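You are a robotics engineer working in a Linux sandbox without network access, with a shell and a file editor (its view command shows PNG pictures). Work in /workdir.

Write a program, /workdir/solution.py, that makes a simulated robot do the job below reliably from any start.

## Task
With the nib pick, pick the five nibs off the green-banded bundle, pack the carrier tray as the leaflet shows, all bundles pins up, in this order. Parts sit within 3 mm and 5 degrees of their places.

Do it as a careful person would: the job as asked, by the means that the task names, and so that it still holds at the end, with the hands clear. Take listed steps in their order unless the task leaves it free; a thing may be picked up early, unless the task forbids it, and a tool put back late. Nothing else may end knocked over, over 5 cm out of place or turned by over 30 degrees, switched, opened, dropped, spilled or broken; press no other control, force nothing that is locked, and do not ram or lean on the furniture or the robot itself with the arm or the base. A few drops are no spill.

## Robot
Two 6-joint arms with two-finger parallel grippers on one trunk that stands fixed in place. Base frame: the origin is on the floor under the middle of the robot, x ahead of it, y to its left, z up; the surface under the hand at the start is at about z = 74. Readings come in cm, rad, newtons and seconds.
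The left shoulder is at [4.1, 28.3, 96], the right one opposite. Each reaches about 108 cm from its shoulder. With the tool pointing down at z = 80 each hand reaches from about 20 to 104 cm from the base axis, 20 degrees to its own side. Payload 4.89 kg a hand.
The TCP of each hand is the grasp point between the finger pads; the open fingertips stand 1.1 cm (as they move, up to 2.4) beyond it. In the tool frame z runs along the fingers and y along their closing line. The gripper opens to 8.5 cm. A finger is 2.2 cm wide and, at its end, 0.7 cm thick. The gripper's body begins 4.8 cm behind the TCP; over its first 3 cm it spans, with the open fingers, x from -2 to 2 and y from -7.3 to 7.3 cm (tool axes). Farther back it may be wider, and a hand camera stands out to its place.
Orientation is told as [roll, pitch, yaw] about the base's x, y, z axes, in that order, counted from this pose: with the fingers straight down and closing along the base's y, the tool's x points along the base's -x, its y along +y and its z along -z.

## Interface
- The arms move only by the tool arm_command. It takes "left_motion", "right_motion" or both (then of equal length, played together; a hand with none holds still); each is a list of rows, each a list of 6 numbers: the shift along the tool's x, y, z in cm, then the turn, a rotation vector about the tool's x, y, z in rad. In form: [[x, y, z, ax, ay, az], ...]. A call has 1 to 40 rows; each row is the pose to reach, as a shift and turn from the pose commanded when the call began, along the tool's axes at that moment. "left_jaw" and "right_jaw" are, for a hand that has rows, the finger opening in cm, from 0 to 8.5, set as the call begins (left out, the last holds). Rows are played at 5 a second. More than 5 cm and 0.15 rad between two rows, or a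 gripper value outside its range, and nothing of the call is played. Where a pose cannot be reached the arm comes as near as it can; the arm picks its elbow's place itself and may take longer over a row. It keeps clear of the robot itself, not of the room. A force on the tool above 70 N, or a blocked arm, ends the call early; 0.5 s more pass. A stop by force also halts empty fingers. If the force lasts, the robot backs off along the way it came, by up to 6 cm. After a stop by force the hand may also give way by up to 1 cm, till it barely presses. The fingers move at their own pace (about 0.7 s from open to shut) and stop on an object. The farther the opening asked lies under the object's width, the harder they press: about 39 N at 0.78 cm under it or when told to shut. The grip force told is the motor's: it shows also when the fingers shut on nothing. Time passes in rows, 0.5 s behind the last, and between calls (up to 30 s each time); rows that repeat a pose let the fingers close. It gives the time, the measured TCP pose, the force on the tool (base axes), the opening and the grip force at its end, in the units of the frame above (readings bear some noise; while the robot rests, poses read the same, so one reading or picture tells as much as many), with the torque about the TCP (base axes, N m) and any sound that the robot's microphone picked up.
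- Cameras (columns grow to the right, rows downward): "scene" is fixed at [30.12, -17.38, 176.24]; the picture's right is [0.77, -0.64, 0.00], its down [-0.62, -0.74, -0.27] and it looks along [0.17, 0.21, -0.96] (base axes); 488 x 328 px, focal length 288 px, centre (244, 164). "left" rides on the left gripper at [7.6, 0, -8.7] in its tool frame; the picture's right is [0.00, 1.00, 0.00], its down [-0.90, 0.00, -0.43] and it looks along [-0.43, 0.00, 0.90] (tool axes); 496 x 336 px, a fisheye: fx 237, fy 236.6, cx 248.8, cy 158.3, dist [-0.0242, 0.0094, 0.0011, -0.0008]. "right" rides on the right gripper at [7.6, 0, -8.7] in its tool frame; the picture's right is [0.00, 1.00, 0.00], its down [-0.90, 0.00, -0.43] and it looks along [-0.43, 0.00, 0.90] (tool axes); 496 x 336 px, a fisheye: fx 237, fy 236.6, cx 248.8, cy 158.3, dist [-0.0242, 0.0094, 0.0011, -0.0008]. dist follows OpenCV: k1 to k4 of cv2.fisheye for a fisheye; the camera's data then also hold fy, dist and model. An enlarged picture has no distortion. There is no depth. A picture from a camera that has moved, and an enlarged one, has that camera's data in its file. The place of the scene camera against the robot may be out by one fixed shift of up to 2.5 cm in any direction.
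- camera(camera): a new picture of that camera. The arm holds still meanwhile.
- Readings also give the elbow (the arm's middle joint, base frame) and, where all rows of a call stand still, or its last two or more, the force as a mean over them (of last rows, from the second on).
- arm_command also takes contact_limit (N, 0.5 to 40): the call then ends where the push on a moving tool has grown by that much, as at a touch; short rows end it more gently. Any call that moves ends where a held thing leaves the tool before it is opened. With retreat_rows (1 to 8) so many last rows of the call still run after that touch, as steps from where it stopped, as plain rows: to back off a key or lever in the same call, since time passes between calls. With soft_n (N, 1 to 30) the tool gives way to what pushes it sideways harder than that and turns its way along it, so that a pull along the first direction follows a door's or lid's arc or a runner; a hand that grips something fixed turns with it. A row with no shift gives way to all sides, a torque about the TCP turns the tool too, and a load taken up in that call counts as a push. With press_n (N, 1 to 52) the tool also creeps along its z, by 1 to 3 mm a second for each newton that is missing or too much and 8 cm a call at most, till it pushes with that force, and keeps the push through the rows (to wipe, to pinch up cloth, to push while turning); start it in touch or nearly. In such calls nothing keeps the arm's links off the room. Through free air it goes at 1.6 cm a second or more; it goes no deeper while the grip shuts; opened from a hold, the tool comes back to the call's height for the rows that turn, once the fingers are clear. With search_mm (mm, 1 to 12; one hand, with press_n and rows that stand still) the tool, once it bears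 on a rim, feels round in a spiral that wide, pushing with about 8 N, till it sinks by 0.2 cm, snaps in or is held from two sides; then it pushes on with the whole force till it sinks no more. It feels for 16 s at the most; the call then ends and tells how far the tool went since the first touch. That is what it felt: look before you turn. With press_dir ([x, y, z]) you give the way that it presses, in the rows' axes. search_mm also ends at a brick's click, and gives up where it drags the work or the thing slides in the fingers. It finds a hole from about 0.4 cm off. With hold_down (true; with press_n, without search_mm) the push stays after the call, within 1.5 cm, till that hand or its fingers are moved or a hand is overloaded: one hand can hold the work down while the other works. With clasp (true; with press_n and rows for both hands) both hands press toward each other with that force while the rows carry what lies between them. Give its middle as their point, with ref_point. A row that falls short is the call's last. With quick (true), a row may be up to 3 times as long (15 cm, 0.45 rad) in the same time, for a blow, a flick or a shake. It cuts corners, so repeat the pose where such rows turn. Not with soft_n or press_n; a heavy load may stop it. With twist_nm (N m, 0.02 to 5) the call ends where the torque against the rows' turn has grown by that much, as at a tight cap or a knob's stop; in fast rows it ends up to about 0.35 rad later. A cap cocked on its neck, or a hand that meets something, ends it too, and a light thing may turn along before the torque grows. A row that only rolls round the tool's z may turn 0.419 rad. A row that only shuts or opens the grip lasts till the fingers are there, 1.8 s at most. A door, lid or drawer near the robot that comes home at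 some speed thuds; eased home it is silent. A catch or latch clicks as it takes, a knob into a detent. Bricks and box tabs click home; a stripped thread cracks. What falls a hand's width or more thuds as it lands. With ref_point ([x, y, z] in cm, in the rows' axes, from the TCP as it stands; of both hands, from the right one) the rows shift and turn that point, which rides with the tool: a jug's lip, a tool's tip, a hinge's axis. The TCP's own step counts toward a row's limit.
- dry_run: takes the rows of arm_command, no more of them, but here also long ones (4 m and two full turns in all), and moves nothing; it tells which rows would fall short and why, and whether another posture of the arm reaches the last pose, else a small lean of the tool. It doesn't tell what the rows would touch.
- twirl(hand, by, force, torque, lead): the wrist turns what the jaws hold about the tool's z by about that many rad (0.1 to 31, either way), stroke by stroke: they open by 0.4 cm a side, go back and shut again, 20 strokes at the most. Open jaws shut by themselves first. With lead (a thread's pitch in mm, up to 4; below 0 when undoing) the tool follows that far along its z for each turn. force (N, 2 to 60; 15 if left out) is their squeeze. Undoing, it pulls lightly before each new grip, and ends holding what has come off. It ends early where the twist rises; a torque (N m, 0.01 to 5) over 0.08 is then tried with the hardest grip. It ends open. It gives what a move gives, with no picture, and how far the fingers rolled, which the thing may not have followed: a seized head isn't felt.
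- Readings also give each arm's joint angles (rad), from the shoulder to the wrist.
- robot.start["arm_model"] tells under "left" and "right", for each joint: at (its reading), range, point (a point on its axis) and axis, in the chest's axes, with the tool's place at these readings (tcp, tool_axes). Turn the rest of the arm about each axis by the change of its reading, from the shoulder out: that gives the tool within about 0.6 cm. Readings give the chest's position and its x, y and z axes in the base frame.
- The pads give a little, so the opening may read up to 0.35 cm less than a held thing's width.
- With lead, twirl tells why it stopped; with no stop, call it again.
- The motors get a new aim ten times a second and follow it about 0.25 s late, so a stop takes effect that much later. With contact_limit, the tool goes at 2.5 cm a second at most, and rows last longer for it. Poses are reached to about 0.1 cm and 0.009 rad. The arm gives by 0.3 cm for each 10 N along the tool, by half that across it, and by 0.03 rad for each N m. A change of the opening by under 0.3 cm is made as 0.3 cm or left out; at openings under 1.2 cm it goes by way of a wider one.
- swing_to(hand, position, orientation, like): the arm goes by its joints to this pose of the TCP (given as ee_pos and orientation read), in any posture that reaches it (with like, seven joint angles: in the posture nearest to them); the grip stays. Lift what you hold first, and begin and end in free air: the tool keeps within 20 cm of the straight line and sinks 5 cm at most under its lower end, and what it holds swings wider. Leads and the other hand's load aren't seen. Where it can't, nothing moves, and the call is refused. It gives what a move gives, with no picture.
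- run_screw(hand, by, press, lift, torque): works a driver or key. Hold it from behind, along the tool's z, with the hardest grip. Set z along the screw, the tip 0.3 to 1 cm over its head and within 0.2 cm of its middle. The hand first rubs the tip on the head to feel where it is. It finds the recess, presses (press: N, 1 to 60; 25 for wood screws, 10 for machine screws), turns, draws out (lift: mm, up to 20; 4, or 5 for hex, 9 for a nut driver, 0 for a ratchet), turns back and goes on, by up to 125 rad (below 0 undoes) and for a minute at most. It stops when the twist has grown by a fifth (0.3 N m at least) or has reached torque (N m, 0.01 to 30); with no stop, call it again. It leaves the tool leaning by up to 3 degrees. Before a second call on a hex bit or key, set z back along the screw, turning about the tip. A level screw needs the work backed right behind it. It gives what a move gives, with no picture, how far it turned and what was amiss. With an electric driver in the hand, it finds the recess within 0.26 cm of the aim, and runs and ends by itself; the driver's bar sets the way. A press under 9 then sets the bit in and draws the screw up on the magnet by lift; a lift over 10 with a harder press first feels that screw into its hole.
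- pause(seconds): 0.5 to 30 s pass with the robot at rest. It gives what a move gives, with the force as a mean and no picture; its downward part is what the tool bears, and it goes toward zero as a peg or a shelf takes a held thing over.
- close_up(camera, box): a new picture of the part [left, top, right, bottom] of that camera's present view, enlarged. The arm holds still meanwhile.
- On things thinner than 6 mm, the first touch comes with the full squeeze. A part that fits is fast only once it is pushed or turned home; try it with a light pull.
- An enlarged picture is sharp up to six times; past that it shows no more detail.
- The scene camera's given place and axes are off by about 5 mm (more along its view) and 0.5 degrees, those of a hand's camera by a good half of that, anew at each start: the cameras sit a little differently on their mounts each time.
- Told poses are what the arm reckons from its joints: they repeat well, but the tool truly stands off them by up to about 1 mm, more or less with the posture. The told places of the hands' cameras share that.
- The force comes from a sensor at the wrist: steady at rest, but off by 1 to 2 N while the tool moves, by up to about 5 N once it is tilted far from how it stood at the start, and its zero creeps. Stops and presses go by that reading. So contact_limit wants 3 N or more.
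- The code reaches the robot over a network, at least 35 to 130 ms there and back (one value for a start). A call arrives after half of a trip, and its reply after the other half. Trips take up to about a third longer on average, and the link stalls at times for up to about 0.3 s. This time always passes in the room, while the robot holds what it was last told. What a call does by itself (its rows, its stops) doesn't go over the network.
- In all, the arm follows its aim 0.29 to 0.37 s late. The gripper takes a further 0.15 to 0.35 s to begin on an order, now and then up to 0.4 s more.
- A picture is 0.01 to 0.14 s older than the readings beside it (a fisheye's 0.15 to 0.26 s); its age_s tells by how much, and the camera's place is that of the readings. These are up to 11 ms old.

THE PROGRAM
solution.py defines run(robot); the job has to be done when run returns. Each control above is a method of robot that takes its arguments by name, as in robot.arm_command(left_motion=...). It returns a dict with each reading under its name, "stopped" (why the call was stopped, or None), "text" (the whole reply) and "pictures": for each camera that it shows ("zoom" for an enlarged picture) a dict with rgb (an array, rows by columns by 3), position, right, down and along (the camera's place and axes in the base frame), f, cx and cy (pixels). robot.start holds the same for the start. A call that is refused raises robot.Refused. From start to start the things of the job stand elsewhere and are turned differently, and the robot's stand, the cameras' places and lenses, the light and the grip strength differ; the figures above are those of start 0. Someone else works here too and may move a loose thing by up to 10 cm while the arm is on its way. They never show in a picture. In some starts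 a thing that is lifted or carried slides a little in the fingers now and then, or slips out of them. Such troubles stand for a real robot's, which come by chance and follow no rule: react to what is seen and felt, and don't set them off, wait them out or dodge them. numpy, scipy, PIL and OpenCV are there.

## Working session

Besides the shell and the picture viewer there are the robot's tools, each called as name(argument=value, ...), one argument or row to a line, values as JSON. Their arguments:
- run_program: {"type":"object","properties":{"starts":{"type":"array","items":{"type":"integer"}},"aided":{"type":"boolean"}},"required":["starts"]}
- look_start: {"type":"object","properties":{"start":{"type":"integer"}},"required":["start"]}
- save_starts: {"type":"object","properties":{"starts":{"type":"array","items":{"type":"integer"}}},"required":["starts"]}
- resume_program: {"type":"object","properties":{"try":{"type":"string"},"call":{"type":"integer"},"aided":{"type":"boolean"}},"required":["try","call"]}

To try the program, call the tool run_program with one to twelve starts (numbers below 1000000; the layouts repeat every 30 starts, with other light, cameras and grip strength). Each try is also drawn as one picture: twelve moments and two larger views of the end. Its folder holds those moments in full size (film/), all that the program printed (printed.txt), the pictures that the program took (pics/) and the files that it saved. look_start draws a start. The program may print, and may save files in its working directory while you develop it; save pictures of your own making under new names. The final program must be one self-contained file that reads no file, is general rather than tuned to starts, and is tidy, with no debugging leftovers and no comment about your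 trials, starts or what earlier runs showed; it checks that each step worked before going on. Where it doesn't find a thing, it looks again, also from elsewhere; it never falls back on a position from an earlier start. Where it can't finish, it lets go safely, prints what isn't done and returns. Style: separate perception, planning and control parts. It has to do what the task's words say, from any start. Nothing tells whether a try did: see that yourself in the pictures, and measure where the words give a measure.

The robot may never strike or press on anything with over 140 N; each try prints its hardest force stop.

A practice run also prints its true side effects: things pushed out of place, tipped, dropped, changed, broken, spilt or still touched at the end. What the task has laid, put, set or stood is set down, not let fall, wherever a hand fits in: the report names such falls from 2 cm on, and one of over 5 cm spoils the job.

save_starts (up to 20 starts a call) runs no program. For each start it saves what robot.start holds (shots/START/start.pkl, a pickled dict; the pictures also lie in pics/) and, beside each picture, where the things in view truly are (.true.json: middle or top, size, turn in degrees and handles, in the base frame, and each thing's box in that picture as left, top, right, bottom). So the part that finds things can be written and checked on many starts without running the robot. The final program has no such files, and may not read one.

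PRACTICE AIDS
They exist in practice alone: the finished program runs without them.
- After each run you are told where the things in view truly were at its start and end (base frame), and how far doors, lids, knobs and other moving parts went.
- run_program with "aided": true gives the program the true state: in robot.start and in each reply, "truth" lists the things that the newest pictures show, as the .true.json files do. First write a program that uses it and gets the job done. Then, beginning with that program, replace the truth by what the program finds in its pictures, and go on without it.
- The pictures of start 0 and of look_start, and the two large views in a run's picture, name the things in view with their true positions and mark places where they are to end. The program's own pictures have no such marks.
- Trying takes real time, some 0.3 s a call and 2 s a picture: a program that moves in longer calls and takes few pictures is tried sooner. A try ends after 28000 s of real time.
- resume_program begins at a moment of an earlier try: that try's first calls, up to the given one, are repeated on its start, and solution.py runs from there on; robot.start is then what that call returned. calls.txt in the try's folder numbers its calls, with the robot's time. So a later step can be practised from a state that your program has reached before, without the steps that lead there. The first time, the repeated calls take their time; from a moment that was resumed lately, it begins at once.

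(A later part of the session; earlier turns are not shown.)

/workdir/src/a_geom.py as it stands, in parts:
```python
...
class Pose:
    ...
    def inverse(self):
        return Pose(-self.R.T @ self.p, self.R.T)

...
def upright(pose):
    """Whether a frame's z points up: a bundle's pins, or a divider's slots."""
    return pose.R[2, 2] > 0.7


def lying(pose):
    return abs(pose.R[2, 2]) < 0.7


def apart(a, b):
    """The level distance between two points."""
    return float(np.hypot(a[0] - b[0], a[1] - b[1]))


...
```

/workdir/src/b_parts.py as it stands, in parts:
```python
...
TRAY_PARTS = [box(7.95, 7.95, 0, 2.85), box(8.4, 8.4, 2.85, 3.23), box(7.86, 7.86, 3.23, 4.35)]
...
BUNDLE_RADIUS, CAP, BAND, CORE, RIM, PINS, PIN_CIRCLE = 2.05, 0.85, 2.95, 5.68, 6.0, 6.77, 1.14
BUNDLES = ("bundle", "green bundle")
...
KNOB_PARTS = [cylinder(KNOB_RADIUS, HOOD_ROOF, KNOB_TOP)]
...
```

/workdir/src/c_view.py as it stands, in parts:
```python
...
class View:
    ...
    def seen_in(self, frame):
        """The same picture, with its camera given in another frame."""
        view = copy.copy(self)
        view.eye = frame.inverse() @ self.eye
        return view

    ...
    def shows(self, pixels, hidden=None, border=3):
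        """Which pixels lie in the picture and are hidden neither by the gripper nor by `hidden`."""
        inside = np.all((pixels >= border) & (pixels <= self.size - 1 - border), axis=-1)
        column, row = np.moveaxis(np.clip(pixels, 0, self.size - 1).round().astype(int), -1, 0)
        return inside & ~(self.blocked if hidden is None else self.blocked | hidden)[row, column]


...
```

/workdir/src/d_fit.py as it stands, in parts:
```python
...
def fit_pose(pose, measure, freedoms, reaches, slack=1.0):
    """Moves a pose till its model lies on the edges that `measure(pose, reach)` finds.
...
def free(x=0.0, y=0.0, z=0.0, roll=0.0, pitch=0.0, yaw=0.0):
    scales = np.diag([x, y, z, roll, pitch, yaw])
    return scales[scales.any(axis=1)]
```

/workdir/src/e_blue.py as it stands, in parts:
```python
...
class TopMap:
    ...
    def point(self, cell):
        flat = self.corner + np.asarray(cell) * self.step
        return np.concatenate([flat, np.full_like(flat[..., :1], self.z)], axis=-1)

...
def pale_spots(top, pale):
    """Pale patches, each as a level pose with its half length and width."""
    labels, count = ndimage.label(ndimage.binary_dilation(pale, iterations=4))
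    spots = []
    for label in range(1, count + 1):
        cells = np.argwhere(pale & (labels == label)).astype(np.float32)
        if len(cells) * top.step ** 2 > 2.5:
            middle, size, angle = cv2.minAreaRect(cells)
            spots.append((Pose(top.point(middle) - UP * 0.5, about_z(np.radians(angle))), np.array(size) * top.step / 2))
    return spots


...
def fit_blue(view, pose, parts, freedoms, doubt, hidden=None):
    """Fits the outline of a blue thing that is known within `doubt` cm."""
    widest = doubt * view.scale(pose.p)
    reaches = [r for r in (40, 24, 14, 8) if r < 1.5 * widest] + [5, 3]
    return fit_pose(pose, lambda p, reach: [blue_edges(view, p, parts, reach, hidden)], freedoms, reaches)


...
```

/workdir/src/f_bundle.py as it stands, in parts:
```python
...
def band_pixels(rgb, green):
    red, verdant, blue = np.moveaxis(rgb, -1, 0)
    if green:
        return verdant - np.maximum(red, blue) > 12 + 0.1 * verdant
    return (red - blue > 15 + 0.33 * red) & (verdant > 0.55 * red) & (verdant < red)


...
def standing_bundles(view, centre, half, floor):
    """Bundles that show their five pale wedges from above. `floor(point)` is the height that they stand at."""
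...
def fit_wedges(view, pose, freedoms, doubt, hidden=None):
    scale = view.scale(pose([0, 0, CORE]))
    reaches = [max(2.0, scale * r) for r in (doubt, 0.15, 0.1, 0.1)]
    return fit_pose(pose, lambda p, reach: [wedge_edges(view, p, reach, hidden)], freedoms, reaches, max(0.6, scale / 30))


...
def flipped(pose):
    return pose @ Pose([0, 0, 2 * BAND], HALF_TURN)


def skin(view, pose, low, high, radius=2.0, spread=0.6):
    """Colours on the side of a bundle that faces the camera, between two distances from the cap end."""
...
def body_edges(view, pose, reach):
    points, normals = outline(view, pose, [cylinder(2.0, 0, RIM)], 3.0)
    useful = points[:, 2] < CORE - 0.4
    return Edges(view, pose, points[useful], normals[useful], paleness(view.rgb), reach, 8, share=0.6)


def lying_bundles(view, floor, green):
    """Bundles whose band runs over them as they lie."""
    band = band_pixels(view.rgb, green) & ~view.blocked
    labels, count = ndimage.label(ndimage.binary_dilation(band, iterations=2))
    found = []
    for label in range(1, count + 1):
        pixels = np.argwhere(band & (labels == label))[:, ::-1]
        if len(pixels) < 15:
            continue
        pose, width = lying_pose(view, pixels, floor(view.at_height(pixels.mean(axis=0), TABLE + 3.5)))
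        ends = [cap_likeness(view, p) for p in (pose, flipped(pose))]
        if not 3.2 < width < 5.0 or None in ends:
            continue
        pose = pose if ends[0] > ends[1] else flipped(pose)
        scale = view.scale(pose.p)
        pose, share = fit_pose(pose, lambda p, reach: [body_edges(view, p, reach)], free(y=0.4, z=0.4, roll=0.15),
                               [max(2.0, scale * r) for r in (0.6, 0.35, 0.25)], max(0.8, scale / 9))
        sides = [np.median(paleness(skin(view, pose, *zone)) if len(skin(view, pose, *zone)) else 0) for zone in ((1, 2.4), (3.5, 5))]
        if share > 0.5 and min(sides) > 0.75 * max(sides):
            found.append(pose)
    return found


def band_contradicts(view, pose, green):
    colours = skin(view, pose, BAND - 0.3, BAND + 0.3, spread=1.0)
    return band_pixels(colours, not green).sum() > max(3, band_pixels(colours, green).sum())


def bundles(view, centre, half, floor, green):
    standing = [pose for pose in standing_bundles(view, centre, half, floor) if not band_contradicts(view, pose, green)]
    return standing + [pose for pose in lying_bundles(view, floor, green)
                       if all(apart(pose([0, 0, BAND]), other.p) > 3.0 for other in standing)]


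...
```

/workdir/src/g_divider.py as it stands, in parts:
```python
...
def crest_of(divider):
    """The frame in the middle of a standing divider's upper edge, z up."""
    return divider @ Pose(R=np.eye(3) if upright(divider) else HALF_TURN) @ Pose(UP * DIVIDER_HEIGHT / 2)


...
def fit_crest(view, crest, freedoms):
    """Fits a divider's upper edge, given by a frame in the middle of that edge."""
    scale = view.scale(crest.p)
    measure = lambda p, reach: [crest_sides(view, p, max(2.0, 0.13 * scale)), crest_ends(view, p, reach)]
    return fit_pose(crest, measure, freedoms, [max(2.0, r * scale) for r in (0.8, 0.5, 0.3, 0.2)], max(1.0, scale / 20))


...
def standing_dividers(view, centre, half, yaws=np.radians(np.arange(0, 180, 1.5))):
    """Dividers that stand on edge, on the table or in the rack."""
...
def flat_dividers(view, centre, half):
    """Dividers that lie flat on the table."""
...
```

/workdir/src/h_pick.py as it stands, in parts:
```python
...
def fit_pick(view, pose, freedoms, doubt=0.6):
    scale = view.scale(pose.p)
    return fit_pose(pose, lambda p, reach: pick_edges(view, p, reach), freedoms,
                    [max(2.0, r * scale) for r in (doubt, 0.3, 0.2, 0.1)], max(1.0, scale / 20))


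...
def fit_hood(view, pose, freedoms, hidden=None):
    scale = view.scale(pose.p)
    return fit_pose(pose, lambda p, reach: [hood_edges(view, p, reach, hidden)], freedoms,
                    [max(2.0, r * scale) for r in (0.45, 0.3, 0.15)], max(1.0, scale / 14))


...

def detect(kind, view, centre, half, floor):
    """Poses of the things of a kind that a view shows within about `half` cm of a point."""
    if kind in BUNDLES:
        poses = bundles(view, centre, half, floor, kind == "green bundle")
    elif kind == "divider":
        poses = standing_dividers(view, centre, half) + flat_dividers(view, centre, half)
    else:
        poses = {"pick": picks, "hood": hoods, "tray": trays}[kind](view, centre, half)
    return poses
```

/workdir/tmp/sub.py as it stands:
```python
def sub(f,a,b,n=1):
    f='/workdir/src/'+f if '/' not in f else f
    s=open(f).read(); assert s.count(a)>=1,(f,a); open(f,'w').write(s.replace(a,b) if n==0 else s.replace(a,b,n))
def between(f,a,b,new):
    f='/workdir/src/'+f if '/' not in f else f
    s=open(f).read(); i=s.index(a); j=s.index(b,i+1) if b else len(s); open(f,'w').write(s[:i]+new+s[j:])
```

View /workdir/tmp/v.png

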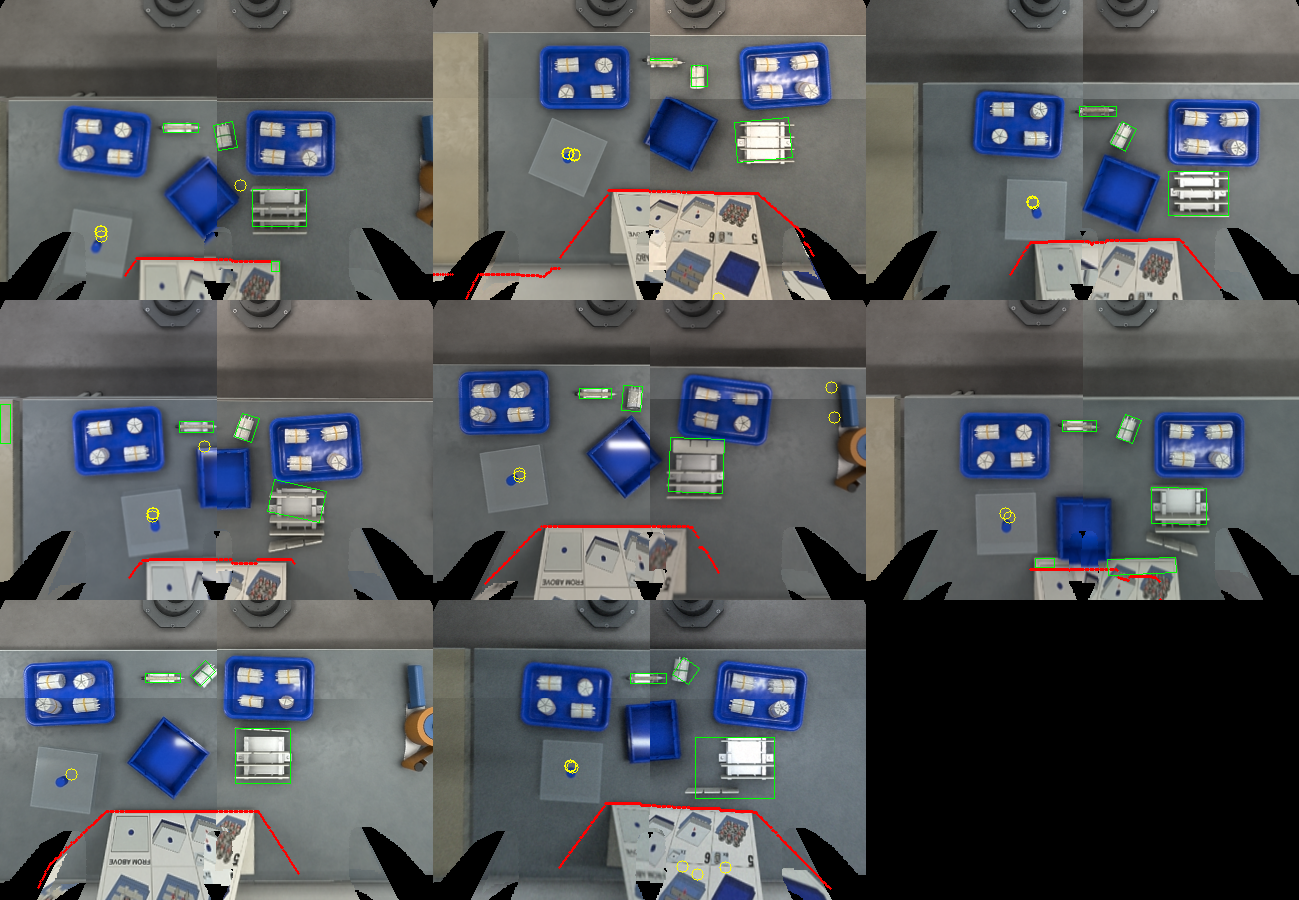

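```bash
cd /workdir && python3 - <<'E'
import sys; sys.path.insert(0,'tmp')
from sub import *
sub('e_blue.py','binary_dilation(pale, iterations=4)','binary_dilation(pale, iterations=2)')
sub('e_blue.py','''np.array(size) * top.step / 2))''','''np.array(size) * top.step / 2))''')
# lying-bundle fit as a function of its own
sub('f_bundle.py','''def lying_bundles(view, floor, green):''','''def fit_body(view, pose):
    scale = view.scale(pose.p)
    return fit_pose(pose, lambda p, reach: [body_edges(view, p, reach)], free(y=0.4, z=0.4, roll=0.15),
                    [max(2.0, scale * r) for r in (0.6, 0.35, 0.25)], max(0.8, scale / 9))


def lying_bundles(view, floor, green):''')
sub('f_bundle.py','''        pose = pose if ends[0] > ends[1] else flipped(pose)
        scale = view.scale(pose.p)
        pose, share = fit_pose(pose, lambda p, reach: [body_edges(view, p, reach)], free(y=0.4, z=0.4, roll=0.15),
                               [max(2.0, scale * r) for r in (0.6, 0.35, 0.25)], max(0.8, scale / 9))
''','''        pose, share = fit_body(view, pose if ends[0] > ends[1] else flipped(pose))
''')
sub('f_bundle.py','''def band_contradicts(view, pose, green):
    colours = skin(view, pose, BAND - 0.3, BAND + 0.3, spread=1.0)
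    return band_pixels(colours, not green).sum() > max(3, band_pixels(colours, green).sum())
''','''def band_count(view, pose, green):
    """At how many of some points round a bundle's waist a band of that colour shows."""
    return int(band_pixels(skin(view, pose, BAND - 0.3, BAND + 0.3, spread=1.0), green).sum())
''')
sub('f_bundle.py','''    standing = [pose for pose in standing_bundles(view, centre, half, floor) if not band_contradicts(view, pose, green)]
''','''    standing = [pose for pose in standing_bundles(view, centre, half, floor)
                if band_count(view, pose, not green) <= max(3, band_count(view, pose, green))]
''')
s=open('src/h_pick.py').read(); i=s.index('def detect('); open('src/h_pick.py','w').write(s[:i].rstrip()+'\n')
E
cat > src/i_refit.py <<'E'


# ------------------------------------------ perception: finding and following

def detect(kind, view, centre, half, floor):
    """Poses of the things of a kind that a view shows within about `half` cm of a point."""
    if kind in BUNDLES:
        return bundles(view, centre, half, floor, kind == "green bundle")
    if kind == "divider":
        return standing_dividers(view, centre, half) + flat_dividers(view, centre, half)
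    return {"pick": picks, "hood": hoods, "tray": trays}[kind](view, centre, half)


def fit_divider(view, pose, freedoms):
    crest = crest_of(pose)
    fitted, share = fit_crest(view, crest, freedoms)
    return fitted @ crest.inverse() @ pose, share


def refit(kind, view, pose, floor, hidden=None):
    """The pose of a resting thing as a close view shows it; None if it is not about where it was."""
    if kind in BUNDLES and upright(pose):
        return next((found for found in standing_bundles(view, pose.p, 1.5, floor) if apart(found.p, pose.p) < 1.5), None)
    if kind in BUNDLES:
        pose, share = fit_body(view, pose)
        share *= band_count(view, pose, kind == "green bundle") > 2
    elif kind == "divider" and lying(pose):
        return next((found for found in flat_dividers(view, pose.p, 2.0) if apart(found.p, pose.p) < 2.0), None)
    elif kind == "divider":
        pose, share = fit_divider(view, pose, free(x=0.3, y=0.3, yaw=0.03))
    elif kind == "pick":
        pose, share = fit_pick(view, pose, free(x=0.4, y=0.4, yaw=0.05))
    elif kind == "hood":
        pose, share = fit_blue(view, pose, KNOB_PARTS, free(x=0.5, y=0.5), 0.7)
        pose = fit_hood(view, pose, free(x=0.02, y=0.02, yaw=0.03), hidden)[0]
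    else:
        pose, share = fit_blue(view, pose, TRAY_PARTS, free(x=0.5, y=0.5, yaw=0.05), 0.8, hidden)
    log("refit", kind, round(share, 2))
    return pose if share > 0.4 else None


def slide_freedoms(held, spin=0.0):
    """How a thing may have slid between the finger pads, in its own axes."""
    twists = free(x=0.2, y=0.05, z=0.2, pitch=0.04, roll=0.004)
    rows = np.hstack([(twists[:, :3] + np.cross(twists[:, 3:], held.p)) @ held.R, twists[:, 3:] @ held.R])
    return np.vstack([rows, free(yaw=spin or 0.004)])


def refit_held(kind, view, held):
    """The pose in the tool frame of a thing in the fingers; None if the view does not show it there."""
    view = view.seen_in(view.tool)
    if kind in BUNDLES:
        held, share = fit_wedges(view, held, slide_freedoms(held, 0.1), 0.3)
    elif kind == "divider":
        held, share = fit_divider(view, held, slide_freedoms(crest_of_held(held)))
    elif kind == "pick":
        held, share = fit_pick(view, held, slide_freedoms(held))
    else:
        held, share = fit_hood(view, held, slide_freedoms(held, 0.03))
    log("refit_held", kind, round(share, 2))
    return held if share > 0.4 else None
E
grep -n "crest_of" src/*.py
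```

```text
src/g_divider.py:21:def crest_of(divider):
src/i_refit.py:15:    crest = crest_of(pose)
src/i_refit.py:55:        held, share = fit_divider(view, held, slide_freedoms(crest_of_held(held)))
src/k_plan.py:36:    crest = crest_of(pose)
```

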